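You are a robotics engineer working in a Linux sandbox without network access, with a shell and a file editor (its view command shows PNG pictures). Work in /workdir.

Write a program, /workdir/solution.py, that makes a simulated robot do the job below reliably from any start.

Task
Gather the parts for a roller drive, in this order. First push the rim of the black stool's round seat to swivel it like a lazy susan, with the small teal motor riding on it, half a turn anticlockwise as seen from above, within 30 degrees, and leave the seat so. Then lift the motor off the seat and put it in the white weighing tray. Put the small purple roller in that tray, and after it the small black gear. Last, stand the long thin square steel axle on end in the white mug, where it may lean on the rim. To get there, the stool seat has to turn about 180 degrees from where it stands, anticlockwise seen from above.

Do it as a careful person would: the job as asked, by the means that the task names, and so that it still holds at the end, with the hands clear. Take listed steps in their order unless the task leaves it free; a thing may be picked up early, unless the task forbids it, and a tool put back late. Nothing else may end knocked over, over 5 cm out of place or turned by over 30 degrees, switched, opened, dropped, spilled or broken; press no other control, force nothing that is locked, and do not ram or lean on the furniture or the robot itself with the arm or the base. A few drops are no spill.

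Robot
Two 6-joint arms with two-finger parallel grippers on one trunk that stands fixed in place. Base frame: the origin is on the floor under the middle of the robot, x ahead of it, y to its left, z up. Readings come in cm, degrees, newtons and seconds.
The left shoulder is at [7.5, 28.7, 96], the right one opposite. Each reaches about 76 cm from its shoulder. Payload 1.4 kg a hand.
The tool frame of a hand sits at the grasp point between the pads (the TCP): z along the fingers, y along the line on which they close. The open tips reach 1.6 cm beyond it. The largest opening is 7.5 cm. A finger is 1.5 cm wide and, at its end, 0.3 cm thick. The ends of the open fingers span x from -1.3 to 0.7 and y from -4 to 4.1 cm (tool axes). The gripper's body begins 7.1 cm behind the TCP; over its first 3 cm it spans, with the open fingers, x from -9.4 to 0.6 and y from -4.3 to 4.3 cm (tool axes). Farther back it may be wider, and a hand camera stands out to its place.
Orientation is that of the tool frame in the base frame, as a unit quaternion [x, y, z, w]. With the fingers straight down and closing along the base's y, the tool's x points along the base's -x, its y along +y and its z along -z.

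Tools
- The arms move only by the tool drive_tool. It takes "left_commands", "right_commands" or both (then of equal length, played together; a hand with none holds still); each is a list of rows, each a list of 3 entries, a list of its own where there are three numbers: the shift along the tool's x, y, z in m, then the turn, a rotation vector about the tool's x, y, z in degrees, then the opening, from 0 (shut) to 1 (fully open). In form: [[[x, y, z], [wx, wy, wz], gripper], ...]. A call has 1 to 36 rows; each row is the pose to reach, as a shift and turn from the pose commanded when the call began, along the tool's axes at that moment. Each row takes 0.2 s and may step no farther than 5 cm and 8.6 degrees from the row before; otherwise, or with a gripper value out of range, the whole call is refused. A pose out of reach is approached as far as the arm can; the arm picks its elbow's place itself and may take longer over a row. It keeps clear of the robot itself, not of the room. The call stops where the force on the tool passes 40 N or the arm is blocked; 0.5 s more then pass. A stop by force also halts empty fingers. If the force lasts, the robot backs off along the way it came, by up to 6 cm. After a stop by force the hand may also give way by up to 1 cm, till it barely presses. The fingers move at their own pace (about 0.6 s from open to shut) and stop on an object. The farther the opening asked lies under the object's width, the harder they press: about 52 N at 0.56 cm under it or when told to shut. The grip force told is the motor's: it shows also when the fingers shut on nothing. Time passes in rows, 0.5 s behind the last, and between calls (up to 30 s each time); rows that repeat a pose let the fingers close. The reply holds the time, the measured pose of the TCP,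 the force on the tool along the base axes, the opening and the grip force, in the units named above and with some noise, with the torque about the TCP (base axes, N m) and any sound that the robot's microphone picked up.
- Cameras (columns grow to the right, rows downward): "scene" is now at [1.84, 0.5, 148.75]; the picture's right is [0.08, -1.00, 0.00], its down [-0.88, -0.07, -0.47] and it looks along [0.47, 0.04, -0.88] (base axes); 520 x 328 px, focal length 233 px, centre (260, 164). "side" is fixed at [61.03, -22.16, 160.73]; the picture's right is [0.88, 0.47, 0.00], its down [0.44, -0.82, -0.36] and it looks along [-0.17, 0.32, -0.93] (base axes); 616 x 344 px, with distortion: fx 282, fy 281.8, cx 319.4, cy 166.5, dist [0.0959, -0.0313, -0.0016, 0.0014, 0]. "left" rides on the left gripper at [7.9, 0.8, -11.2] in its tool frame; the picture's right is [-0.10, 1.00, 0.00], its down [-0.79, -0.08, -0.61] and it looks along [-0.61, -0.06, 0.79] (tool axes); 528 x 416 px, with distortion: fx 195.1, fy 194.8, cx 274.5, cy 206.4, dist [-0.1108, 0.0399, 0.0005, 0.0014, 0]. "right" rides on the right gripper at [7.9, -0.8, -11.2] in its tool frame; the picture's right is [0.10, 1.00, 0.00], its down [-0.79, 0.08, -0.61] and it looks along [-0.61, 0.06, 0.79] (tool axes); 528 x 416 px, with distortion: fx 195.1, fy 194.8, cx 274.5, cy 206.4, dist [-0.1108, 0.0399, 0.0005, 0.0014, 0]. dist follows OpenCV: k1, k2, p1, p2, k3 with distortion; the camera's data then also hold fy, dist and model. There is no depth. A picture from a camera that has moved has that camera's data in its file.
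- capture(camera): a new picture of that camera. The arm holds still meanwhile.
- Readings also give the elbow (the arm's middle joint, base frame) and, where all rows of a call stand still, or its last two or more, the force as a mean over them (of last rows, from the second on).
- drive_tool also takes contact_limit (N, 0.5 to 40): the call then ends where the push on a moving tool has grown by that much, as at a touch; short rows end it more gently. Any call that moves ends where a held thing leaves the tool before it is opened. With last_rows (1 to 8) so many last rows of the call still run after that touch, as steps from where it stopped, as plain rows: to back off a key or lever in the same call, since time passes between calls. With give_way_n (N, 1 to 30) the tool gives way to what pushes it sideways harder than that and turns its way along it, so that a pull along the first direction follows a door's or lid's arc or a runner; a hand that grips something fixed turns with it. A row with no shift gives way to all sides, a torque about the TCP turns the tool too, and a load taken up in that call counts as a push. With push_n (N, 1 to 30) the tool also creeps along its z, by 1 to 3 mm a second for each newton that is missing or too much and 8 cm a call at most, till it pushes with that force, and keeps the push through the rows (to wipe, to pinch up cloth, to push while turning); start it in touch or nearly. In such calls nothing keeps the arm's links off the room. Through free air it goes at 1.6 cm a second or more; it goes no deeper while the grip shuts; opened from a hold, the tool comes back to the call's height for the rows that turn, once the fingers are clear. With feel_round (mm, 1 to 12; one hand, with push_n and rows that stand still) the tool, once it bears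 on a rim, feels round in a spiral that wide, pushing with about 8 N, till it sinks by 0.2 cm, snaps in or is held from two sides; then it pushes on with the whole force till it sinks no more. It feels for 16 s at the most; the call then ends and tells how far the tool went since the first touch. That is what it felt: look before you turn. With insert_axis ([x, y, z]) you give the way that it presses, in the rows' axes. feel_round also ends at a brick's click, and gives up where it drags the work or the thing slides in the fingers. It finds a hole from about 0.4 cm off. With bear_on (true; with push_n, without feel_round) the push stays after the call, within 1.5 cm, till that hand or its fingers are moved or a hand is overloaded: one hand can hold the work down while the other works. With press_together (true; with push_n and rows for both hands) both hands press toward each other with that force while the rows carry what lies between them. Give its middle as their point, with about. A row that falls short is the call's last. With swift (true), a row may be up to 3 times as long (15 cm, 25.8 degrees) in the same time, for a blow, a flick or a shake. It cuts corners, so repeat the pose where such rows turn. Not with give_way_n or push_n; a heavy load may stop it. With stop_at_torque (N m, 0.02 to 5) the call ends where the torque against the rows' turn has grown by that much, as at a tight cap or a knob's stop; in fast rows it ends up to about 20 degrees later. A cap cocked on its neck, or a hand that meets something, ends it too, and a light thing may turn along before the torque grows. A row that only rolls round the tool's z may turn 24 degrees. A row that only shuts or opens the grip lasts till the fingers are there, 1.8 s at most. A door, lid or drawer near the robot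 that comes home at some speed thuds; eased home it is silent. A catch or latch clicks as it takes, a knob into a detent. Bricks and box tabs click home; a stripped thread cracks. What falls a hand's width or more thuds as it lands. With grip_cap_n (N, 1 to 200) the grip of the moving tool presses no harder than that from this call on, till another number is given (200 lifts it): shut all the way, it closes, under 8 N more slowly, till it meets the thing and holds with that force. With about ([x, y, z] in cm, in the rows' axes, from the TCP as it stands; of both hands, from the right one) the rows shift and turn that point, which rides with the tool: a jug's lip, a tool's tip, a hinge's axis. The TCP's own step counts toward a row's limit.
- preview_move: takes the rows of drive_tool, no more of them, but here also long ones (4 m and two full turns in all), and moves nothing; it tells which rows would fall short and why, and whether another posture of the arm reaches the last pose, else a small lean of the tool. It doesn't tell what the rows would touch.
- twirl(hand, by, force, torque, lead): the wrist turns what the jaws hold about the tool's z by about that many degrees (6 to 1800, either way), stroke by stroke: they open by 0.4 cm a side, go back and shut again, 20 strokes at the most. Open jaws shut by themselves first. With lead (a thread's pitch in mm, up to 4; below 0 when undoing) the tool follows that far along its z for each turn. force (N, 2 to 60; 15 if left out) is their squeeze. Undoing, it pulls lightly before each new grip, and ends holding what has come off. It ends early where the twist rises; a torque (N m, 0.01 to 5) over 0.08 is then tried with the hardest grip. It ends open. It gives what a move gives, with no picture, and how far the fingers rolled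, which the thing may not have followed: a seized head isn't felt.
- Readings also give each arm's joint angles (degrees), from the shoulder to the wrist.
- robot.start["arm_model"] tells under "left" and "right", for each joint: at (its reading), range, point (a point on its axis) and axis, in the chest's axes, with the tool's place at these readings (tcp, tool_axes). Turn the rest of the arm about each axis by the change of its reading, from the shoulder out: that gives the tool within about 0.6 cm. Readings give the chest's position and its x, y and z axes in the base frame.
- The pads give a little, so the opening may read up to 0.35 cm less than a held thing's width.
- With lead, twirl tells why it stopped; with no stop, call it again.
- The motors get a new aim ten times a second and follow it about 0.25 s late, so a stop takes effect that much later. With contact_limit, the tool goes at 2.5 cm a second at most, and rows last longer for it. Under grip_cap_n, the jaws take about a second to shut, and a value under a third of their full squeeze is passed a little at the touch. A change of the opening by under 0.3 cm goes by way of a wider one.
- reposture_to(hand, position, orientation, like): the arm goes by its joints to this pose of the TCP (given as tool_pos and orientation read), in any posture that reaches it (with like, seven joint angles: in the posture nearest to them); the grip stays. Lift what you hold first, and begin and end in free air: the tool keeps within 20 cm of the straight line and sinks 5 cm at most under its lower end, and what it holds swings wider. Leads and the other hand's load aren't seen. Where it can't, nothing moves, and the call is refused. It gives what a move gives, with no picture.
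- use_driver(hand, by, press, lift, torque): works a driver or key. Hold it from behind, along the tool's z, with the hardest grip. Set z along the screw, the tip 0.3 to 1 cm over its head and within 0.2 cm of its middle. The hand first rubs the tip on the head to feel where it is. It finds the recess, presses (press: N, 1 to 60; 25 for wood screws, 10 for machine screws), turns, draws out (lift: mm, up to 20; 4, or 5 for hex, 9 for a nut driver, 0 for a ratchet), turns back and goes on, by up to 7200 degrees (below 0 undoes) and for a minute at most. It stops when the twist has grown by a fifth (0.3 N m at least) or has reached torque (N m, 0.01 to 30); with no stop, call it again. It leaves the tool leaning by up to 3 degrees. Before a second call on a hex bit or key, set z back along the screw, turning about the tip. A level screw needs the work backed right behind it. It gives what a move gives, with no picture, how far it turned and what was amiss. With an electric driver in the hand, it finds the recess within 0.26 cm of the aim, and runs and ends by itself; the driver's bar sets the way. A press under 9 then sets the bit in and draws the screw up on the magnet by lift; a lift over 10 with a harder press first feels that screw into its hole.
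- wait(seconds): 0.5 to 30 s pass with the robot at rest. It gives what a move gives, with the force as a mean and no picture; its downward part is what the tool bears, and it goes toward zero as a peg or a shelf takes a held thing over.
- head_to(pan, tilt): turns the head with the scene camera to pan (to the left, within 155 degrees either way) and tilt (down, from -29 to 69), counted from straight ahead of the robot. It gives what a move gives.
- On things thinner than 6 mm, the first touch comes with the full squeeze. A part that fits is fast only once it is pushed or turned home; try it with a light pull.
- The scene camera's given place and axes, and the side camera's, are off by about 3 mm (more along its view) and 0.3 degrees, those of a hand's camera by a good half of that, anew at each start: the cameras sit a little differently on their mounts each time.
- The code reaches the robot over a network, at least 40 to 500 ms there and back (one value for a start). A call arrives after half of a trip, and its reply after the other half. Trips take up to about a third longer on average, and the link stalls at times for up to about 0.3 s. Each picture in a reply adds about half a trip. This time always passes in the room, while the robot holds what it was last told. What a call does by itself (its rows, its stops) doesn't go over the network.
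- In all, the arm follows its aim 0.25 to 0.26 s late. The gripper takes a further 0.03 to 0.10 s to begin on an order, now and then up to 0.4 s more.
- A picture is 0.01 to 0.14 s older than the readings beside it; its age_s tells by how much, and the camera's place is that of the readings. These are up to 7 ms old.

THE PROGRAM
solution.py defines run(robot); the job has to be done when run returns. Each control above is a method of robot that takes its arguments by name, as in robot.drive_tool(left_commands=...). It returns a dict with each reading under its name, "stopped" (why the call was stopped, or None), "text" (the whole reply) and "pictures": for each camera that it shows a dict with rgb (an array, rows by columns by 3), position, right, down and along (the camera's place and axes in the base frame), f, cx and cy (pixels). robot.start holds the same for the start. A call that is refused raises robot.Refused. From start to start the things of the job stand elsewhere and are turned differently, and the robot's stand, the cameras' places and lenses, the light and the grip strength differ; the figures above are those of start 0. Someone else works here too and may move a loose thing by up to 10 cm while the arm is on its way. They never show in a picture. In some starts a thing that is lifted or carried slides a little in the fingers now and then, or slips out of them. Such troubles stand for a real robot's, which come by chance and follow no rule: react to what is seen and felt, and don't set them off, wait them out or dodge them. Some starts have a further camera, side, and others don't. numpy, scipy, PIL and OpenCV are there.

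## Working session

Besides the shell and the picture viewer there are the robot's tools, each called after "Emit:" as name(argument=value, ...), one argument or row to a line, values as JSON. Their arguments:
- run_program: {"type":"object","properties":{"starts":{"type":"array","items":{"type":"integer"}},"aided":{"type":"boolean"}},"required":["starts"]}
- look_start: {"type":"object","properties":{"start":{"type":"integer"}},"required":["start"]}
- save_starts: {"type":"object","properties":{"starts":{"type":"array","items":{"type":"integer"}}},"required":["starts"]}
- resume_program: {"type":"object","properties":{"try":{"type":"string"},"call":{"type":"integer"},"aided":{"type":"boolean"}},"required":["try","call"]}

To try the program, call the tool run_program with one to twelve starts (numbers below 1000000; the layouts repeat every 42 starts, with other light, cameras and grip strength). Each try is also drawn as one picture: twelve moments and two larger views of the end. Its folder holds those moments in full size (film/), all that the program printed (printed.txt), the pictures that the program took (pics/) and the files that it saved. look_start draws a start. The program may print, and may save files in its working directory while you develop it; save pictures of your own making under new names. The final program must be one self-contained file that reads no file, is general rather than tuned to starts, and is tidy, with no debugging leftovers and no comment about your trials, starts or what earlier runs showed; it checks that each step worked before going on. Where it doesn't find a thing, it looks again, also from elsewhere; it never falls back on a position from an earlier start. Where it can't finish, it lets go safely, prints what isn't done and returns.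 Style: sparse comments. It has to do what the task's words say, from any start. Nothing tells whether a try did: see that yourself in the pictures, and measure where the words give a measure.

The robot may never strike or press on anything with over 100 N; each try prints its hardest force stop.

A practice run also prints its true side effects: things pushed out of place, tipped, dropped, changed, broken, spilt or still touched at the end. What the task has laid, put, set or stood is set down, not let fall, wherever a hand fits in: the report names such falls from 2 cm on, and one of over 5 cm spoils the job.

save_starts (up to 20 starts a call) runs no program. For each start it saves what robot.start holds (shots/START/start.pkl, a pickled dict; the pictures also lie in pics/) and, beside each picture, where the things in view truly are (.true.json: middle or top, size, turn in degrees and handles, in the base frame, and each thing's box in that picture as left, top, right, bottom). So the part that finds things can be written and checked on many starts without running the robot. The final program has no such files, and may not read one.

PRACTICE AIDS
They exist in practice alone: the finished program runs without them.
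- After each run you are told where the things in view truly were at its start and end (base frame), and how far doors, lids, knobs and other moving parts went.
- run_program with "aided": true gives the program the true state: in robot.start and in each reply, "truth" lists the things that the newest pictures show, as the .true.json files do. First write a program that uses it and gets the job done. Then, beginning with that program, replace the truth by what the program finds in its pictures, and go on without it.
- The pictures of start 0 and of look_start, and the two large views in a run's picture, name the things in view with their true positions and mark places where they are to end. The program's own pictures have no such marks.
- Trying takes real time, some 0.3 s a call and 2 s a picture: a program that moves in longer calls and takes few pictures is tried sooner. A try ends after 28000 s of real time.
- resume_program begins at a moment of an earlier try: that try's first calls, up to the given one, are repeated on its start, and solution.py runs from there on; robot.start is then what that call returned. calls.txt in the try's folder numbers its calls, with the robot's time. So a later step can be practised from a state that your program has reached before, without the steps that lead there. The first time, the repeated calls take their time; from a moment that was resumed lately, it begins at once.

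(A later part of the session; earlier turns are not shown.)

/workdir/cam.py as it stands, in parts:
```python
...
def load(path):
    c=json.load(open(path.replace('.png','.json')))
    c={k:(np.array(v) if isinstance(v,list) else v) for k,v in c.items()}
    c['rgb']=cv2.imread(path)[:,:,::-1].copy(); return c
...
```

```bash
cd /workdir && cat src/d_arm.py src/x_aided.py
```

```text
class Setback(Exception):
    """A step did not work."""


class Arm:
    """One arm: keeps track of its commanded pose and of what it holds."""

    def __init__(self, robot, hand, readings):
        self.robot, self.hand, self.readings = robot, hand, readings
        self.aim = self.pos, self.axes
        self.droop = np.zeros(3)
        self.grip = self.width
        self.held = self.held_at = self.held_axes = None

    @property
    def pos(self):
        return np.array(self.readings[self.hand + "_tool_pos"], float)

    @property
    def axes(self):
        return Rotation.from_quat(self.readings[self.hand + "_orientation"]).as_matrix()

    @property
    def width(self):
        return float(self.readings[self.hand + "_gripper_width"])

    @property
    def joints(self):
        yaw, shoulder, _, elbow, pitch, swing, roll = self.readings[self.hand + "_joint angles"]
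        s = SIDE[self.hand]
        return np.clip([-s * yaw, shoulder, elbow, pitch, s * (swing - 90), -s * roll], JOINT_LOW + 1, JOINT_HIGH - 1)

    @property
    def load(self):
        if self.held is None:
            return None
        body = BODY[self.held]
        return np.c_[self.held_at + body[:, :3] @ self.held_axes.T, body[:, 3]]

    def spheres(self, q=None):
        return arm_spheres(self.hand, self.joints if q is None else q, max(self.width, self.grip), self.load)

    def holds(self, name):
        return -0.9 < self.width - GRIP_WIDTH[name] < 0.6 and self.width > 0.2

    def drive(self, points, axes):
        """Runs through the poses, one a row."""
        for first in range(0, len(points), 24):
            p, r = points[first:first + 24], axes[first:first + 24]
            p0, r0 = self.aim
            opening = float(np.clip(self.grip / FULL_OPEN, 0, 1))
            rows = [[shift.tolist(), spin.tolist(), opening] for shift, spin in zip((p - p0) @ r0 / 100, rotvec(r0.T @ r))]
            reply = self.robot.drive_tool(**{self.hand + "_commands": rows})
            self.readings.update(reply)
            self.aim = p[-1], r[-1]
            if reply["stopped"]:
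                self.aim = self.pos, self.axes
            if self.held and not self.holds(self.held):
                lost, self.held = self.held, None
                raise Setback(f"the {lost} slipped out of the {self.hand} hand")
            if reply["stopped"]:
                raise Setback(reply["stopped"])

    def follow(self, path, pace=1.0):
        """Follows joint waypoints, easing in and out."""
        q = np.vstack([np.linspace(a, b, 40) for a, b in zip(path, path[1:])])
        p, r = tool_pose(self.hand, q)
        fade = np.linspace(1, 0, len(q))[:, None]
        effort = np.r_[0, np.cumsum(np.maximum(norm(np.diff(p, axis=0)) / 3.2, np.abs(np.diff(q, axis=0)).max(1) / 6))]
        fade = 1 - effort[:, None] / effort[-1] if effort[-1] > 0.01 else fade
        self.droop = np.zeros(3)
        self.run_through(p + fade * (self.aim[0] - p[0]), r @ turn(fade * rotvec(r[0].T @ self.aim[1])), 3.2 * pace, effort)

    def run_through(self, p, r, step, effort=0.0):
        rows = np.maximum(norm(np.diff(p, axis=0)) / step, norm(rotvec(r[:-1].transpose(0, 2, 1) @ r[1:])) / 6)
        done = np.r_[0, np.cumsum(np.maximum(rows, np.diff(effort + np.zeros(len(p)))) + 1e-9)]
        count = int(done[-1]) + 3
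        speed = np.minimum(np.minimum(np.arange(count), np.arange(count)[::-1]) + 1, 3)
        at = np.interp(np.cumsum(speed) / speed.sum() * done[-1], done, np.arange(len(p)))
        i = np.minimum(at.astype(int), len(p) - 2)
        part = (at - i)[:, None]
        self.drive(p[i] + part * (p[i + 1] - p[i]), r[i] @ turn(part * rotvec(r[i].transpose(0, 2, 1) @ r[i + 1])))

    def line(self, p, axes=None, step=1.5):
        """Goes straight to a pose, allowing for the droop found last."""
        p0, r0 = self.aim
        t = np.linspace(0, 1, 30)[:, None]
        q, _ = solve_joints(self.hand, p + self.droop, r0 if axes is None else axes)
        p1, r1 = tool_pose(self.hand, np.clip(q, JOINT_LOW, JOINT_HIGH))
        self.run_through(p0 + t * (p1 - p0), r0 @ turn(t * rotvec(r0.T @ r1)), step)

    def settle(self, p, axes=None, within=0.2, step=1.5):
        """Goes straight to a pose and corrects till the readings agree with it."""
        self.line(p, axes, step)
        for _ in range(3):
            miss = p - self.pos
            if norm(miss) < within:
                break
            self.droop = np.clip(self.droop + miss, -1.5, 1.5)
            self.line(p, axes, step)

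    def set_grip(self, width):
        self.grip = width
        self.drive(np.array([self.aim[0]] * 3), np.array([self.aim[1]] * 3))

    def release(self, width):
        self.held = None
        self.set_grip(width)


import pickle,time,traceback
HEAD=np.array([2.6,0,149.5])
NAMES={'motor':'spare motor','roller':'roller','gear':'small spur gear','axle':'square axle','tray':'weighing tray','mug':'mug','bottle':'water bottle'}
class Spy:
    def __init__(s,robot): s.r=robot; s.start=robot.start; s.Refused=robot.Refused; s.T={}; s.log=[]; s.last={}; s.tag=''; s.take(robot.start); s.n=0
    def take(s,r):
        for t in r.get('truth') or []: s.T[t['name']]=t
        s.last.update({k:v for k,v in r.items() if k not in('pictures','truth','text','arm_model')})
    def __getattr__(s,n):
        def f(**k):
            r=getattr(s.r,n)(**k); s.take(r); s.n+=1
            if r.get('stopped'): print('  STOP',s.n,r['stopped'])
            if n=='capture': s.log.append(dict(n=s.n,tag=s.tag,cam=k['camera'],pic=r['pictures'][k['camera']],T=dict(s.T),fresh=[t['name'] for t in r.get('truth') or []],r=dict(s.last)))
            return r
        return f
class Aided(Job):
    def true(s,n):
        t=s.robot.T[NAMES[n]]; p=np.array(t['centre']); yaw=t['yaw']+90*(n=='motor')
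        return Thing(n,p-1.9*heading(yaw)*(n=='mug'),yaw)
    def cap(s,c,tag): s.robot.tag=tag; s.robot.capture(camera=c)
    def survey(s):
        s.seat=np.array(s.robot.T['stool seat']['centre'])
        s.robot.head_to(pan=float(bearing(s.seat)),tilt=52); s.cap('scene','survey')
        s.bench_yaw=s.robot.T['square axle']['yaw']; s.edge=s.seat@heading(s.bench_yaw)+4.5
        A=rot(2,s.bench_yaw); c=at_height(s.seat,0)
        for n in NAMES: s.things[n]=s.true(n) if n!='bottle' else Thing(n,c+A@[12,35,84.8])
        a,b=box(c+A@[31.7,-12.8,76.5],[19,11.9,5],s.bench_yaw+10),box(c+A@[24,30,76.5],[7,10,5],s.bench_yaw+20)
        s.clutter=lambda p:np.minimum(a(p),b(p))
    def find(s,n):
        for h in SIDE:
            if s.hides(h,s.arms[h].joints,s.true(n).pos,7): s.park(h)
        s.cap('scene','find '+n)
        for m in ('tray','mug')+PARTS+(n,): s.things[m]=s.true(m)
        print('found',n,s.robot.T[NAMES[n]]['centre'],s.robot.T[NAMES[n]]['tilt'],'t',s.readings['time_s'],'call',s.robot.n)
        return s.things[n]
    def look_close(s,h,n):
        s.cap(h,'close '+n)
        if n=='tray': s.cap('scene','close '+n)
        s.things[n]=s.true(n); return True
    def note(s,h,tag):
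        s.cap(h,tag); a=s.arms[h]; n=tag.split()[-1]; n=n if n in NAMES else 'axle'
        if n=='axle': s.cap('scene',tag)
        t=s.robot.T[NAMES[n]]
        print(' ',tag,'w',a.width,'obj',t['centre'],'tilt',t['tilt'],'in tool',(t['centre']-a.pos)@a.axes,'call',s.robot.n)
    def look_at_offer(s,h,point):
        s.cap(h,'offer'); s.cap(other(h),'offering'); return point
    def look_at_foot(s,h):
        s.note(h,'over mug'); a=s.arms[h]
        c=np.array(s.robot.T['square axle']['centre']); foot=c+unit(c-a.pos)*10
        d=(s.true('mug').pos-foot)*[1,1,0]; print('foot off',d); return d*0.5
def run(robot):
    np.set_printoptions(precision=2,suppress=True,linewidth=200)
    import contextlib
    spy=Spy(robot); t=time.process_time()
    with open('out.txt','w') as f, contextlib.redirect_stdout(f):
        try: Aided(spy).work()
        except Exception: traceback.print_exc(file=f)
        print('cpu',time.process_time()-t)
    pickle.dump(spy.log,open('log.pkl','wb'))
```

```bash
cd /workdir && cat src/e_job.py
```

```text
PAD = np.array([-0.2, 0.0, 1.0])
PARTS = ("motor", "roller", "gear")
STUB = 4.5
UNFIT = 30.0


def other(hand):
    return "right" if hand == "left" else "left"


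def joint_cost(slack):
    return 0.02 * hinge(8 - hinge(slack)) ** 2 + np.where(slack < 1, 100 + 5 * hinge(-slack), 0)


def gap_cost(gap, wanted):
    return 4 * hinge(1 - gap / wanted) ** 2 + 40 * hinge(-gap)


def rod_axes(angle):
    """Axes, in the tool frame, of an axle whose free end points that far from the tool's x towards its z."""
    return rot(1, -np.asarray(angle, float))


class Job:
    def __init__(self, robot):
        self.robot = robot
        self.readings = dict(robot.start)
        self.arms = {hand: Arm(robot, hand, self.readings) for hand in SIDE}
        self.things = {}
        self.seat = self.edge = self.bench_yaw = self.clutter = None
        self.turned = 0.0

    # The room and ways through it

    def bench(self):
        middle = heading(self.bench_yaw) * (self.edge + 50) + UP * (BENCH_Z - BENCH_THICK / 2)
        return box(middle, [100, 400, BENCH_THICK], self.bench_yaw)

    def furniture(self):
        if self.seat is None:
            return TRUNK
        return TRUNK + [self.bench(), cylinder(self.seat, SEAT_RADIUS, SEAT_Z - 6, SEAT_Z)]

    def loose(self, *but):
        solids = [thing.distance for name, thing in self.things.items() if name not in but]
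        return solids + ([self.clutter] if self.clutter else [])

    def room(self, hand, *but):
        return self.furniture() + self.loose(*but) + [balls(*self.arms[other(hand)].spheres())]

    def pose_cost(self, hand, p, axes, width, load=None, but=(), wanted=2.0, near=0.8):
        """Cost of poses in which fingers and load may touch the furniture and come near loose things."""
        q, slack = solve_joints(hand, p, axes)
        cost = joint_cost(slack)
        ok = slack >= 1
        centres, radii = arm_spheres(hand, q[ok], width, load)
        arm = slice(FINGERS, len(radii) - (0 if load is None else len(load)))
        loose = gaps(self.loose(*but), centres, radii)
        body = np.minimum(loose[:, arm], gaps(self.furniture(), centres[:, arm], radii[arm]))
        cost[ok] += np.minimum(gap_cost(body.min(1), wanted) + gap_cost(loose.min(1), near), 90)
        return cost

    def travel(self, hand, q):
        arm, solids = self.arms[hand], self.room(hand)

        def clearance(joints):
            return gaps(solids, *arm.spheres(joints)).min(-1)

        path = plan_path(arm.joints, q, clearance, 4.0) or plan_path(arm.joints, q, clearance, 1.5)
        if path is None:
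            raise Setback(f"no free way for the {hand} arm")
        arm.follow(path, 0.8 if arm.held else 1.0)

    def go(self, hand, p, axes):
        self.travel(hand, np.clip(solve_joints(hand, p, axes)[0], JOINT_LOW, JOINT_HIGH))

    def park(self, hand):
        q = np.array([45.0 * SIDE[hand], -10, 95, 80, 0, 0])
        if np.abs(self.arms[hand].joints - q).max() > 5:
            self.travel(hand, q)

    def hides(self, hand, q, target, radius):
        """Whether the arm at these joints is between the head and a ball round the target."""
        centres, radii = self.arms[hand].spheres(q)
        way = target - HEAD
        along = np.clip((centres - HEAD) @ way / (way @ way), 0, 1)
        return (norm(centres - HEAD - along[..., None] * way) < radii + along * radius).any(-1)

    # The seat

    def rim_pose(self, angle, radius, twist):
        p = at_height(self.seat, SEAT_Z - 1.5) + heading(angle) * radius
        return p, rot(2, angle + 180) @ rot(1, -32) @ hand_axes(twist)

    def plan_stroke(self, sweep):
        """Hand, twist of the hand and the rim angles from and to which a fingertip can push."""
        angles = np.arange(40.0, 320, 2.5)[::int(np.sign(sweep))]
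        options = []
        for hand in SIDE:
            for twist in (0, -15, 15, -30, 30):
                room = np.full(len(angles), 9.0)
                for radius in (SEAT_RADIUS + 0.5, SEAT_RADIUS + 5):
                    q, slack = solve_joints(hand, *self.rim_pose(angles, radius, twist))
                    gap = gaps(TRUNK + [self.bench()] + self.loose("motor"), *arm_spheres(hand, q, 0)).min(1)
                    room = np.minimum(room, np.minimum(gap, slack * 0.6))
                q, _ = solve_joints(hand, *self.rim_pose(angles, SEAT_RADIUS + 1.5, twist))
                clear = gaps([self.things["motor"].distance], *arm_spheres(hand, q, 0)).min(1) > 2
                for i in np.flatnonzero(clear):
                    for j in range(i + 2, min(i + int(round(abs(sweep) / 2.5)) + 1, len(angles))):
                        least = room[i:j + 1].min()
                        if least > 2.2:
                            options.append((j - i + 2 * min(least, 4.5) - abs(twist) / 10, hand, twist, angles[i], angles[j]))
        if not options:
            raise Setback("the seat's rim is out of reach")
        return max(options)[1:]

    def stroke(self, sweep, press):
        """Presses the shut fingertips on the rim and carries it round. Gives the angle swept."""
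        hand, twist, first, last = self.plan_stroke(sweep)
        arm = self.arms[hand]
        self.park(other(hand))
        arm.grip = 0
        self.go(hand, *self.rim_pose(first, SEAT_RADIUS + 5, twist))
        arm.settle(*self.rim_pose(first, SEAT_RADIUS + 4, twist), within=0.5)
        for radius in SEAT_RADIUS + np.array([1.0, 0.2, -0.6]):
            arm.line(*self.rim_pose(first, radius, twist), step=0.6)
            touch = norm((arm.pos - self.seat)[:2])
            if touch > radius + 0.7:
                break
        arm.line(*self.rim_pose(first, touch - press, twist), step=0.6)
        try:
            arm.run_through(*self.with_droop(arm, self.rim_pose(np.linspace(first, last, 60), touch - press, twist)), 0.9)
        finally:
            arm.line(*self.rim_pose(bearing(arm.pos - self.seat), SEAT_RADIUS + 5, twist), step=1.0)
        return last - first

    @staticmethod
    def with_droop(arm, pose):
        return pose[0] + arm.droop, pose[1]

    def turn_seat(self):
        press = 1.2
        for _ in range(12):
            missing = 180 - self.turned
            if abs(missing) < 9:
                return
            before = self.things["motor"]
            swept = self.stroke(missing / np.ceil(abs(missing) / 62) + 4 * np.sign(missing), press)
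            after = self.find("motor")
            moved = swept / 2 + wrap(after.yaw - before.yaw - swept / 2, 180)
            print(f"stroke {swept:.0f} turned {moved:.0f}")
            self.turned += moved
            if moved / swept < 0.4:
                press = min(press + 0.5, 2.7)
        raise Setback("the seat does not follow the finger")

    # Picking up

    def grasp_plan(self, hand, thing, rod_cost=None):
        """Cost, TCP and tool axes of the best grasp."""
        name = thing.name
        opening = self.opening(name)

        def pose(yaw, tilt, lean, along):
            if name in ("motor", "axle"):
                yaw = thing.yaw + np.where(yaw > 0, 180, 0)
            else:
                yaw = yaw + bearing(thing.pos - BASE[hand])
            axes = hand_axes(yaw, tilt, lean)
            if name == "axle":
                along = along + np.sign(along) * (AXLE_LENGTH / 2 - 6.5)
            p = thing.pos + np.multiply.outer(along, heading(thing.yaw)) - axes @ PAD
            if name == "motor":
                return p, axes
            tips = np.minimum(axes[..., 2, :] @ [0.6, 0, 1.6], axes[..., 2, :] @ [-1.2, 0, 1.6])
            return at_height(p, thing.pos[2] - HEIGHT[name] / 2 - tips), axes

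        def cost(yaw, tilt, lean, along):
            p, axes = pose(yaw, tilt, lean, along)
            total = self.pose_cost(hand, p, axes, opening, but=(name,), wanted=3.0, near=1.0)
            total += self.pose_cost(hand, p - 4.5 * axes[..., 2], axes, opening, but=(name,), wanted=3.0, near=1.5)
            total += joint_cost(solve_joints(hand, p + 0.8 * unit(p - BASE[hand]) + 1.0 * UP, axes)[1]) / 10
            total += (lean / (12 if name == "motor" else 5)) ** 2 + (hinge(-tilt) / 12) ** 2
            if name == "axle":
                free = -np.sign(along)[:, None] * heading(thing.yaw)
                angle = np.degrees(np.arctan2((free * axes[..., 2]).sum(1), (free * axes[..., 0]).sum(1)))
                return total + (tilt / 25) ** 2 + 0.3 * np.abs(np.abs(along) - 1.5) + np.minimum(rod_cost(angle), 12)
            return total + ((tilt - 30) / 20) ** 2 + (along / 0.6) ** 2

        reach = {"motor": 1.2, "axle": 2.5}.get(name, 0.0)
        best, least = search(cost, [-180, -30, -35, -reach], [180, 55, 35, reach], count=400)
        return (least, *pose(*best))

    @staticmethod
    def opening(name):
        return {"motor": 7.0, "roller": 5.0, "gear": 6.4, "axle": 2.8}[name]

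    def pick(self, hand, name, rod_cost=None):
        arm = self.arms[hand]
        arm.grip = self.opening(name)
        seen = False
        for _ in range(6):
            cost, p, axes = self.grasp_plan(hand, self.things[name], rod_cost)
            if cost > UNFIT:
                raise Setback(f"the {hand} hand cannot get at the {name}")
            hover = p - 4.5 * axes[:, 2]
            if seen and norm(hover - arm.pos) < 1.5 and norm(rotvec(arm.axes.T @ axes)) < 12:
                break
            self.go(hand, hover, axes)
            seen = self.look_close(hand, name)
        else:
            raise Setback(f"the {name} is not where it was seen")
        thing = self.things[name]
        arm.settle(p - 2.5 * axes[:, 2] + 0.4 * UP, axes)
        if name == "motor":
            arm.settle(p, axes, within=0.3, step=0.8)
        else:
            arm.settle(p + 0.9 * UP, axes, step=0.8)
            self.lower(arm, p)
        arm.set_grip(0)
        self.note(hand, "gripped " + name)
        if not arm.holds(name):
            arm.set_grip(self.opening(name))
            arm.line(hover, axes)
            raise Setback(f"the fingers missed the {name}")
        arm.held = name
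        arm.held_at = (thing.pos - arm.pos) @ arm.axes * [1, 0, 1]
        ahead = unit(arm.axes.T @ heading(thing.yaw if name in ("motor", "axle") else bearing(axes[:, 1]) + 90) * [1, 0, 1])
        if name == "axle":
            ahead *= np.sign(ahead @ arm.held_at)
        arm.held_axes = rod_axes(np.degrees(np.arctan2(ahead[2], ahead[0])))
        del self.things[name]
        arm.line(p + 1.5 * UP - 0.7 * axes[:, 2], axes, step=0.6)
        arm.line(hover + UP, axes)
        self.note(hand, "lifted " + name)

    def lower(self, arm, p, beyond=2.2):
        """Sinks towards p and past it till something bears the hand. Gives the height above p reached."""
        depth = p[2] - arm.pos[2]
        while depth < beyond:
            depth += 1.0
            z = arm.pos[2]
            arm.line(p - depth * UP, step=0.5)
            if z - arm.pos[2] < 0.45 and arm.pos[2] - (p[2] - depth) > 0.9:
                break
        arm.line(at_height(p, arm.pos[2] - 0.3), step=0.5)
        return arm.pos[2] - p[2]

    # Setting down

    def fall_guess(self, hand, local):
        """How far a small part would have to fall at these spots of the tray."""
        tray = self.things["tray"]
        way = tray.local(BASE[hand])[:2] - local[..., :2]
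        pitch = np.radians(np.clip(30 + 3 * (73 - norm(way)), 10, 70))
        run = ((TRAY[:2] / 2 - local[..., :2] * np.sign(way)) / np.maximum(np.abs(unit(way)), 1e-6)).min(-1)
        return hinge(np.maximum(3.4 + 0.9 / np.cos(pitch) - run * np.tan(pitch), 2 - 0.26 * (np.degrees(pitch) - 30)))

    def tray_plan(self, hand):
        """Cost, fall, TCP and tool axes of the best way to leave the held part in the tray."""
        arm, tray = self.arms[hand], self.things["tray"]
        name, load = arm.held, arm.load
        later = [part for part in PARTS[PARTS.index(name) + 1:]]
        inside = [self.things[part] for part in PARTS if self.in_tray(part)]

        def pose(u, v, fall, pitch, swing, roll):
            spot = tray.place(np.stack([u, v, fall + TRAY_FLOOR - TRAY[2] / 2], -1))
            axes = wrist_axes(hand, spot, pitch, swing, roll)
            under = (axes[..., 2, :] @ (load[:, :3] - arm.held_at).T - load[:, 3]).min(-1)
            return spot - np.multiply.outer(under, UP) - axes @ arm.held_at, axes

        def cost(u, v, fall, pitch, swing, roll, *spots):
            p, axes = pose(u, v, fall, pitch, swing, roll)
            total = self.pose_cost(hand, p, axes, arm.width + 0.5, load, wanted=1.0, near=0.5)
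            total += joint_cost(solve_joints(hand, at_height(p, np.maximum(p[:, 2], tray.pos[2] + 5)), axes)[1]) / 20
            body = p[:, None] + load[:, :3] @ axes.transpose(0, 2, 1)
            spare = (TRAY[:2] / 2 - TRAY_WALL - np.abs(tray.local(body)[..., :2])).min(-1)
            for thing in inside:
                spare = np.minimum(spare, thing.distance(at_height(body, thing.pos[2])) + 0.2)
            total += gap_cost((spare - load[:, 3]).min(1), 0.6)
            drop = body[..., 2].mean(1) - (tray.pos[2] - TRAY[2] / 2 + TRAY_FLOOR + HEIGHT[name] / 2)
            tipped = np.degrees(np.arccos(np.clip(np.abs(axes[:, 2] @ arm.held_axes[:, 2]), 0, 1)))
            total += fall + 0.5 * drop + 1.5 * hinge(drop - 1.3) ** 2 + (tipped / 25) ** 2 + (hinge(tipped - 30) / 8) ** 2
            taken = [(tray.local(body), load[:, 3])]
            for part, su, sv in zip(later, spots[::2], spots[1::2]):
                spot = np.stack([su, sv, 0 * su], -1)
                spare = (TRAY[:2] / 2 - TRAY_WALL - np.abs(spot[:, :2])).min(1)
                for centres, radii in taken:
                    spare = np.minimum(spare, (norm((centres - spot[:, None])[..., :2]) - radii).min(1))
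                for thing in inside:
                    spare = np.minimum(spare, thing.distance(at_height(tray.place(spot), thing.pos[2])))
                guess = self.fall_guess(hand, spot)
                total += 3 * hinge(GRIP_WIDTH[part] / 2 + 1.0 - spare) ** 2 + guess + hinge(guess - 1.3) ** 2
                taken.append((spot[:, None], GRIP_WIDTH[part] / 2))
            return total

        high = np.array([5, 3.5, 4.2, 90, 40, 110] + [5, 3.5] * len(later))
        low = -high
        low[2:4] = 0, 10
        best, least = search(cost, low, high, count=1200, rounds=12)
        return (least, best[2], *pose(*best[:6]))

    def in_tray(self, name):
        thing = self.things.get(name)
        return thing is not None and bool((np.abs(self.things["tray"].local(thing.pos)) < TRAY / 2 + [0, 0, 2]).all())

    def put_in_tray(self, hand):
        arm = self.arms[hand]
        name = arm.held
        seen = False
        for _ in range(6):
            cost, fall, p, axes = self.tray_plan(hand)
            print(f"tray plan {name} cost {cost:.1f} fall {fall:.1f} q {solve_joints(hand, p, axes)[0].round()}")
            hover = p + (TRAY[2] + 2.5 - fall) * UP
            if seen and norm(hover - arm.pos) < 2.5 and norm(rotvec(arm.axes.T @ axes)) < 15:
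                break
            self.go(hand, hover, axes)
            seen = self.look_close(hand, "tray")
        arm.settle(p + (TRAY[2] + 0.3 - fall) * UP, axes)
        arm.settle(p + 1.2 * UP, axes, step=0.7, within=0.3)
        high = self.lower(arm, p, beyond=1.5 if fall < 0.8 else -0.3)
        print("lowered to", high, arm.pos - p)
        self.let_go(hand, p, axes)
        arm.line(p + 1.5 * UP - 1.0 * axes[:, 2], axes, step=0.8)
        arm.line(hover - 2.0 * axes[:, 2], axes)
        self.note(hand, "released " + name)

    def let_go(self, hand, p, axes):
        arm = self.arms[hand]
        name = arm.held
        self.note(hand, "down " + name)
        self.things[name] = Thing(name, arm.pos + arm.axes @ arm.held_at, bearing(arm.axes @ arm.held_axes[:, 0]))
        arm.release(GRIP_WIDTH[name] + 0.7)

    def put_on_bench(self, hand):
        """Leaves the held part on a free spot of the bench, for the other hand."""
        arm, taker = self.arms[hand], other(hand)
        name, load = arm.held, arm.load
        level = arm.held_axes.T if (arm.held_axes.T)[2, 2] < 0 else rot(0, 180) @ arm.held_axes.T
        across = rot(2, self.bench_yaw)

        def pose(depth, side, yaw):
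            spot = np.stack([self.edge + depth, side, 0 * side + BENCH_Z + HEIGHT[name] / 2], -1) @ across.T
            axes = rot(2, yaw) @ level
            return spot, spot - axes @ arm.held_at, axes

        def cost(depth, side, yaw):
            spot, p, axes = pose(depth, side, yaw)
            total = self.pose_cost(hand, p, axes, self.opening(name), load, wanted=3.0, near=2.0)
            total += joint_cost(solve_joints(hand, p + 3 * UP, axes)[1]) / 10
            toward = bearing(spot - BASE[taker])
            if name == "motor":
                toward = toward + wrap(yaw - toward, 180)
            total += np.minimum.reduce([self.pose_cost(taker, spot + heading(toward), hand_axes(toward, tilt), self.opening(name), wanted=3.0, near=2.0)
                                        + tilt / 20 for tilt in (20, 30, 40)])
            return total + hinge(6 - depth) ** 2 / 2

        best, least = search(cost, [3.5, -45, -180], [20, 45, 180])
        print("relay", best, least)
        if least > UNFIT:
            raise Setback(f"no free spot to pass the {name} on")
        _, p, axes = pose(*best)
        self.go(hand, p + 3 * UP - axes[:, 2], axes)
        arm.settle(p + 1.2 * UP, axes, within=0.4)
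        self.lower(arm, p)
        self.let_go(hand, p, axes)
        arm.grip = self.opening(name)
        arm.line(p - 5 * axes[:, 2] + UP, axes, step=1.0)

    def gather(self, name):
        """Brings a part into the tray, through the other hand where the one at the tray cannot get at it."""
        tray = self.things["tray"]
        reach = {hand: norm((tray.pos - BASE[hand])[:2]) for hand in SIDE}
        put = {hand: hinge(reach[hand] - 64) ** 2 / 6 + 100 * (reach[hand] > max(76, min(reach.values()))) for hand in SIDE}
        grasp = {hand: self.grasp_plan(hand, self.things[name])[0] for hand in SIDE}
        _, picker, putter = min((grasp[a] + 200 * (grasp[a] > UNFIT) + put[b] + 10 * (a != b), a, b) for a in SIDE for b in SIDE)
        print(name, grasp, put, picker, putter)
        self.park(other(picker))
        self.pick(picker, name)
        if picker != putter:
            self.put_on_bench(picker)
            self.park(picker)
            self.find(name)
            self.pick(putter, name)
        self.put_in_tray(putter)
        self.park(putter)
        self.find(name)

    # The axle

    def standing_pose(self, held_at, held_axes, yaw, lean_x, lean_y):
        """TCP and tool axes that put the axle's free end on the mug's floor."""
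        axes = rot(0, lean_x) @ rot(1, lean_y) @ rot(2, yaw) @ rot(1, 90) @ np.swapaxes(held_axes, -1, -2)
        down = (axes @ held_axes)[..., 0]
        foot = self.things["mug"].pos + (MUG_FLOOR - HEIGHT["mug"] / 2) * UP + 4 * down * [1, 1, 0]
        return foot - AXLE_LENGTH / 2 * down - (axes @ held_at[..., None])[..., 0], axes, down

    def standing_cost(self, hand, held_at, held_axes, yaw, lean_x, lean_y):
        p, axes, down = self.standing_pose(held_at, held_axes, yaw, lean_x, lean_y)
        total = self.pose_cost(hand, p, axes, 2.5, but=("axle",), wanted=2.5, near=1.5)
        total += joint_cost(solve_joints(hand, p - 11.5 * down, axes)[1])
        total += joint_cost(solve_joints(hand, p - 11.5 * down + 2 * unit(p - BASE[hand]), axes)[1]) / 20
        return total + (lean_x ** 2 + lean_y ** 2) / 50

    def rod_costs(self, hand):
        """The cost of standing the axle in the mug, as a function of its angle in that hand."""
        angles = np.arange(-20.0, 201, 10)
        angle, yaw, lean_x, lean_y = combos(angles, np.arange(0, 360, 10), [-8, 0, 8], [-8, 0, 8])
        held_axes = rod_axes(angle)
        held_at = held_axes[..., 0] * (AXLE_LENGTH / 2 - STUB)
        costs = self.standing_cost(hand, held_at, held_axes, yaw, lean_x, lean_y).reshape(len(angles), -1).min(1)
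        print(hand, "rod costs", costs.round())
        return lambda a: np.interp(wrap(a - 90) + 90, angles, costs, left=200, right=200)

    def standing_plan(self, hand):
        arm = self.arms[hand]
        best, least = search(lambda *x: self.standing_cost(hand, arm.held_at, arm.held_axes, *x), [-180, -15, -15], [180, 15, 15])
        return (least, *self.standing_pose(arm.held_at, arm.held_axes, *best))

    def handover_plan(self, hand, rod_cost):
        """Poses of the giving and the taking hand, and the axle's angle in the latter."""
        giver, taker = self.arms[hand], other(hand)
        meet = giver.held_at + giver.held_axes[:, 0] * (AXLE_LENGTH / 2 - STUB)
        solids = self.furniture() + self.loose()
        floor = rod_cost(np.arange(-20.0, 200, 5)).min()

        def poses(x, y, z, yaw, slope, spin, quarter, angle):
            point = np.stack([x, y, z], -1)
            rod = rot(2, yaw) @ rot(1, slope) @ rot(0, spin)
            gives = rod @ giver.held_axes.T
            takes = rod @ rot(0, 90 * np.round(quarter)) @ rot(2, 180) @ np.swapaxes(rod_axes(angle), -1, -2)
            return point - gives @ meet, gives, point, takes

        def cost(*x):
            p, gives, point, takes = poses(*x)
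            q_give, slack = solve_joints(hand, p, gives)
            total = joint_cost(slack - 3) + joint_cost(solve_joints(hand, p - 5 * gives[..., 2], gives)[1])
            q_take, slack = solve_joints(taker, point, takes)
            total += joint_cost(slack - 6) + joint_cost(solve_joints(taker, point - 6 * takes[..., 2], takes)[1])
            total += joint_cost(solve_joints(taker, point + 2 * unit(point - BASE[taker]), takes)[1])
            ok = total < 100
            a, ra = arm_spheres(hand, q_give[ok], 2.0)
            b, rb = arm_spheres(taker, q_take[ok], 4.0)
            square = (a ** 2).sum(-1)[:, :, None] + (b ** 2).sum(-1)[:, None] - 2 * a @ b.transpose(0, 2, 1)
            between = (np.sqrt(hinge(square)) - ra[:, None] - rb).min((1, 2))
            around = np.minimum(gaps(solids, a, ra).min(1), gaps(solids, b, rb).min(1))
            total[ok] += np.minimum(2 * gap_cost(between, 6.0) + 2 * gap_cost(around, 7.0), 90)
            middle = p + gives @ giver.held_at
            total += 0.15 * hinge(self.edge + 6 - middle @ heading(self.bench_yaw)) + 0.08 * (middle[:, 2] - BENCH_Z)
            return total + (np.minimum(rod_cost(x[-1]) - floor, 60) if floor < UNFIT else 0) + ((x[-1] - 15) / 20) ** 2

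        best, least = search(cost, [25, -30, 78, -180, -70, -180, -0.49, -10], [62, 30, 115, 180, 70, 180, 3.49, 40],
                             count=2500, rounds=14)
        print("handover", best.round(), least)
        if least > UNFIT:
            raise Setback("no room to pass the axle from hand to hand")
        return (*poses(*best), best[-1])

    def hand_over(self, hand, rod_cost):
        giver, taker = self.arms[hand], self.arms[other(hand)]
        p, gives, point, takes, angle = self.handover_plan(hand, rod_cost)
        self.go(hand, p, gives)
        giver.settle(p, gives, within=0.3)
        taker.grip = 4.0
        self.go(taker.hand, point - 6 * takes[:, 2], takes)
        taker.settle(point - 4 * takes[:, 2], takes, within=0.3)
        point = self.look_at_offer(taker.hand, point)
        taker.settle(point, takes, within=0.3, step=0.8)
        self.note(taker.hand, "around axle")
        taker.set_grip(0)
        self.note(taker.hand, "both hold")
        if not taker.holds("axle"):
            raise Setback("the fingers missed the axle")
        giver.release(2.5)
        taker.held, taker.held_axes = "axle", rod_axes(angle)
        taker.held_at = taker.held_axes[:, 0] * (AXLE_LENGTH / 2 - STUB)
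        giver.line(p - 5 * gives[:, 2], gives, step=1.0)
        self.note(taker.hand, "taken")
        self.park(hand)

    def stand_axle(self):
        rod_cost = {hand: self.rod_costs(hand) for hand in SIDE}
        hand = min(SIDE, key=lambda h: self.grasp_plan(h, self.things["axle"], rod_cost[h])[0])
        self.park(other(hand))
        self.pick(hand, "axle", rod_cost[hand])
        for _ in range(2):
            if self.standing_plan(hand)[0] < 12:
                break
            self.hand_over(hand, rod_cost[other(hand)])
            hand = other(hand)
        arm = self.arms[hand]
        cost, p, axes, down = self.standing_plan(hand)
        print("standing", cost, solve_joints(hand, p, axes)[0].round(), down)
        self.go(hand, p - 12 * down, axes)
        arm.settle(p - 11.5 * down, axes, within=0.3)
        p = p + self.look_at_foot(hand)
        arm.settle(p - 11 * down, axes, within=0.3)
        arm.settle(p - 2.5 * down, axes, step=0.8, within=0.6)
        print("lowered", self.lower(arm, p, beyond=3))
        self.note(hand, "standing")
        arm.release(2.5)
        arm.line(arm.pos - 6 * unit(axes[:, 2] * [1, 1, 0]) + 2 * UP, axes, step=0.6)
        self.note(hand, "left standing")
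        self.things["axle"] = Thing("bottle", self.things["mug"].pos + 5 * UP)
        self.park(hand)
        self.find("axle")

    def work(self):
        for hand in SIDE:
            self.park(hand)
        self.survey()
        self.turn_seat()
        for name in PARTS:
            self.gather(name)
        self.stand_axle()
```

```bash
cd /workdir && ls runs; ls runs/007_start0; cat mont.py cam.py tab.py; python3 -c "
import pickle
for s in (0,12,14):
    L=pickle.load(open(f'runs/007_start{s}/log.pkl','rb'))
    print(s,[(i,l['cam'],l['tag']) for i,l in enumerate(L)])
print({k:(v.shape if hasattr(v,'shape') else v) for k,v in L[0]['pic'].items()})
print({k:(v.shape if hasattr(v,'shape') else v) for k,v in L[6]['pic'].items()})
print(L[0]['T'])
"
```

```text
004_start0
005_start0
006_start0
007_start0
007_start12
007_start14
calls.txt
film
film.png
log.pkl
out.txt
pics
printed.txt
solution.py
import cv2,sys,numpy as np
def mont(files,out,cols=2,scale=1.0,labels=None):
    ims=[cv2.imread(f) if isinstance(f,str) else f for f in files]
    ims=[cv2.resize(i,None,fx=scale,fy=scale,interpolation=cv2.INTER_CUBIC if scale>1 else cv2.INTER_AREA) for i in ims]
    h=max(i.shape[0] for i in ims);w=max(i.shape[1] for i in ims)
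    rows=(len(ims)+cols-1)//cols
    M=np.zeros((rows*h,cols*w,3),np.uint8)
    for k,i in enumerate(ims):
        r,c=divmod(k,cols);M[r*h:r*h+i.shape[0],c*w:c*w+i.shape[1]]=i
        l=labels[k] if labels else (files[k][-28:] if isinstance(files[k],str) else '')
        cv2.putText(M,l,(c*w+3,r*h+12),0,0.4,(0,255,255),1)
    cv2.imwrite(out,M)
if __name__=='__main__':
    mont(sys.argv[4:],sys.argv[1],int(sys.argv[2]),float(sys.argv[3]))
import numpy as np, cv2, json
def load(path):
    c=json.load(open(path.replace('.png','.json')))
    c={k:(np.array(v) if isinstance(v,list) else v) for k,v in c.items()}
    c['rgb']=cv2.imread(path)[:,:,::-1].copy(); return c
def project(c,P):
    P=np.asarray(P,float); d=P-c['position']
    z=d@c['along']; x=d@c['right']/z; y=d@c['down']/z
    if c.get('dist') is not None:
        k1,k2,p1,p2,k3=c['dist']; r2=x*x+y*y; k=1+k1*r2+k2*r2**2+k3*r2**3
        x,y=x*k+2*p1*x*y+p2*(r2+2*x*x),y*k+p1*(r2+2*y*y)+2*p2*x*y
    return np.stack([c['cx']+c['f']*x,c['cy']+c.get('fy',c['f'])*y],-1)
def ortho(c,z,xr,yr,res=0.1,grid=10):
    xs=np.arange(xr[1],xr[0],-res);ys=np.arange(yr[1],yr[0],-res)
    X,Y=np.meshgrid(xs,ys,indexing='ij')
    uv=(project(c,np.stack([X,Y,X*0+z],-1))-0.5).astype(np.float32)
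    im=cv2.remap(c['rgb'][:,:,::-1].copy(),uv[...,0],uv[...,1],cv2.INTER_CUBIC)
    if grid:
        for x in range(int(np.ceil(xr[0]/grid))*grid,xr[1],grid):
            r=int((xr[1]-x)/res); cv2.putText(im,str(x),(0,r),0,0.4,(0,255,255))
            for y in range(int(np.ceil(yr[0]/grid))*grid,yr[1],grid):
                cc=int((yr[1]-y)/res); cv2.drawMarker(im,(cc,r),(0,0,255),0,6); cv2.putText(im,str(y),(cc,10),0,0.4,(0,255,255))
    return im
import pickle,json,glob,sys
import numpy as np
def truth(s):
    T={}
    for f in glob.glob(f'shots/{s}/pics/*.true.json'):
        for t in json.load(open(f))['things']: T[t['name']]=t
    return T
if __name__=='__main__':
  for s in range(40):
    d=pickle.load(open(f'shots/{s}/start.pkl','rb'))
    T=truth(s)
    print('==',s,d['chest position'],d['head pan, tilt'],d['left_tool_pos'],d['right_tool_pos'],{c:(p['rgb'].shape[:2],p['f']) for c,p in d['pictures'].items()})
    for n,t in T.items(): print('   ',n,t['centre'],t.get('size'),t.get('yaw'),t.get('foot_top_z'),t.get('tilt'))
0 [(0, 'scene', 'survey'), (1, 'scene', 'find motor'), (2, 'scene', 'find motor'), (3, 'scene', 'find motor'), (4, 'scene', 'find motor'), (5, 'scene', 'find motor'), (6, 'scene', 'find motor'), (7, 'scene', 'find motor'), (8, 'left', 'close motor'), (9, 'left', 'gripped motor'), (10, 'left', 'lifted motor'), (11, 'left', 'close tray'), (12, 'scene', 'close tray'), (13, 'left', 'down motor'), (14, 'left', 'released motor'), (15, 'scene', 'find motor'), (16, 'left', 'close roller'), (17, 'left', 'gripped roller'), (18, 'left', 'lifted roller'), (19, 'left', 'close tray'), (20, 'scene', 'close tray'), (21, 'left', 'down roller'), (22, 'left', 'released roller'), (23, 'scene', 'find roller'), (24, 'left', 'close gear'), (25, 'left', 'gripped gear'),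 (26, 'left', 'lifted gear'), (27, 'left', 'close tray'), (28, 'scene', 'close tray'), (29, 'left', 'down gear'), (30, 'left', 'released gear'), (31, 'scene', 'find gear'), (32, 'right', 'close axle'), (33, 'right', 'gripped axle'), (34, 'scene', 'gripped axle'), (35, 'right', 'lifted axle'), (36, 'scene', 'lifted axle'), (37, 'left', 'offer'), (38, 'right', 'offering'), (39, 'left', 'around axle'), (40, 'scene', 'around axle'), (41, 'left', 'both hold'), (42, 'scene', 'both hold'), (43, 'left', 'taken'), (44, 'scene', 'taken'), (45, 'left', 'over mug'), (46, 'left', 'standing'), (47, 'scene', 'standing'), (48, 'left', 'left standing'), (49, 'scene', 'left standing'), (50, 'scene', 'find axle')]
12 [(0, 'scene', 'survey'), (1, 'scene', 'find motor'), (2, 'scene', 'find motor'), (3, 'scene', 'find motor'), (4, 'scene', 'find motor'), (5, 'left', 'close motor'), (6, 'left', 'gripped motor'), (7, 'left', 'lifted motor'), (8, 'left', 'close tray'), (9, 'scene', 'close tray'), (10, 'left', 'close tray'), (11, 'scene', 'close tray'), (12, 'left', 'down motor'), (13, 'left', 'released motor'), (14, 'scene', 'find motor'), (15, 'left', 'close roller'), (16, 'left', 'gripped roller'), (17, 'left', 'lifted roller'), (18, 'left', 'close tray'), (19, 'scene', 'close tray'), (20, 'left', 'down roller'), (21, 'left', 'released roller'), (22, 'scene', 'find roller'), (23, 'left', 'close gear'), (24, 'left', 'gripped gear'), (25, 'left', 'lifted gear'), (26, 'left', 'close tray'), (27, 'scene', 'close tray'), (28, 'left', 'down gear'), (29, 'left', 'released gear'), (30, 'scene', 'find gear'), (31, 'right', 'close axle'), (32, 'right', 'gripped axle'), (33, 'scene', 'gripped axle')]
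14 [(0, 'scene', 'survey'), (1, 'scene', 'find motor'), (2, 'scene', 'find motor'), (3, 'scene', 'find motor'), (4, 'scene', 'find motor'), (5, 'scene', 'find motor'), (6, 'right', 'close motor'), (7, 'right', 'gripped motor'), (8, 'right', 'lifted motor'), (9, 'right', 'close tray'), (10, 'scene', 'close tray'), (11, 'right', 'close tray'), (12, 'scene', 'close tray'), (13, 'right', 'down motor'), (14, 'right', 'released motor'), (15, 'scene', 'find motor'), (16, 'right', 'close roller'), (17, 'right', 'gripped roller'), (18, 'right', 'lifted roller'), (19, 'right', 'close tray'), (20, 'scene', 'close tray'), (21, 'right', 'down roller'), (22, 'right', 'released roller'), (23, 'scene', 'find roller'), (24, 'right', 'close gear'), (25, 'right', 'gripped gear'), (26, 'right', 'lifted gear'), (27, 'right', 'close tray'), (28, 'scene', 'close tray'), (29, 'right', 'down gear'), (30, 'right', 'released gear'), (31, 'scene', 'find gear'), (32, 'right', 'close axle'), (33, 'right', 'gripped axle'), (34, 'scene', 'gripped axle'), (35, 'right', 'lifted axle'), (36, 'scene', 'lifted axle'), (37, 'right', 'over mug'), (38, 'right', 'standing'), (39, 'scene', 'standing'), (40, 'right', 'left standing'), (41, 'scene', 'left standing'), (42, 'scene', 'find axle')]
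{'position': (3,), 'right': (3,), 'down': (3,), 'along': (3,), 'f': 206.1, 'cx': 260.0, 'cy': 164.0, 'age_s': 0.047, 'rgb': (328, 520, 3)}
{'position': (3,), 'right': (3,), 'down': (3,), 'along': (3,), 'f': 195.1, 'cx': 274.5, 'cy': 206.4, 'fy': 194.8, 'dist': (5,), 'model': 'radial', 'age_s': 0.036, 'rgb': (416, 528, 3)}
{'stool seat': {'name': 'stool seat', 'centre': [38.9, -31.8, 46.3], 'moves': 'turns', 'axis': [0.0, 0.0, 1.0], 'pivot': [38.9, -31.8, 0.0], 'now': -0.0, 'shut_open': [0.0, 360.0]}, 'spare motor': {'name': 'spare motor', 'centre': [43.1, -36.2, 51.1], 'size': [3.9, 6.2, 3.3], 'yaw': -52.0, 'tilt': 0, 'foot_top_z': [49.5, 52.8]}, 'weighing tray': {'name': 'weighing tray', 'centre': [69.0, -50.5, 76.2], 'size': [12.5, 9.5, 4.5], 'yaw': -136.0, 'tilt': 0, 'foot_top_z': [74.0, 78.5]}, 'roller': {'name': 'roller', 'centre': [51.6, -41.3, 75.0], 'size': [2.5, 2.5, 2.0], 'yaw': -130.0, 'tilt': 0, 'foot_top_z': [74.0, 76.0]}, 'small spur gear': {'name': 'small spur gear', 'centre': [65.1, -35.9, 74.6], 'size': [4.0, 3.9, 1.3], 'yaw': 70.0, 'tilt': 0, 'foot_top_z': [74.0, 75.3]}, 'square axle': {'name': 'square axle', 'centre': [40.4, -61.6, 74.3], 'size': [20.1, 0.6, 0.6], 'yaw': -45.0, 'tilt': 0, 'foot_top_z': [74.0, 74.6]}, 'mug': {'name': 'mug', 'centre': [61.7, -26.4, 78.7], 'size': [11.6, 7.8, 9.5], 'yaw': -138.0, 'tilt': 0, 'foot_top_z': [74.0, 83.5], 'handles': [[57.8, -29.9, 79.5]]}, 'lift stick': {'name': 'lift stick', 'centre': [46.9, -62.8, 79.7], 'moves': 'turns', 'axis': [0.82, -0.57, 0.0], 'pivot': [46.9, -62.8, 77.6], 'now': -0.0, 'shut_open': [-24.0, 24.0]}, 'power strip switch': {'name': 'power strip switch', 'centre': [35.5, -72.9, 77.7], 'moves': 'turns', 'axis': [0.92, -0.38, 0.0], 'pivot': [35.5, -72.9, 77.5], 'now': -9.0, 'shut_open': [-9.0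, 9.0]}, 'claw button': {'name': 'claw button', 'centre': [50.1, -62.9, 78.4], 'moves': 'slides', 'axis': [0.0, 0.0, -1.0], 'now': -0.0, 'shut_open': [0.0, 0.2]}}
```

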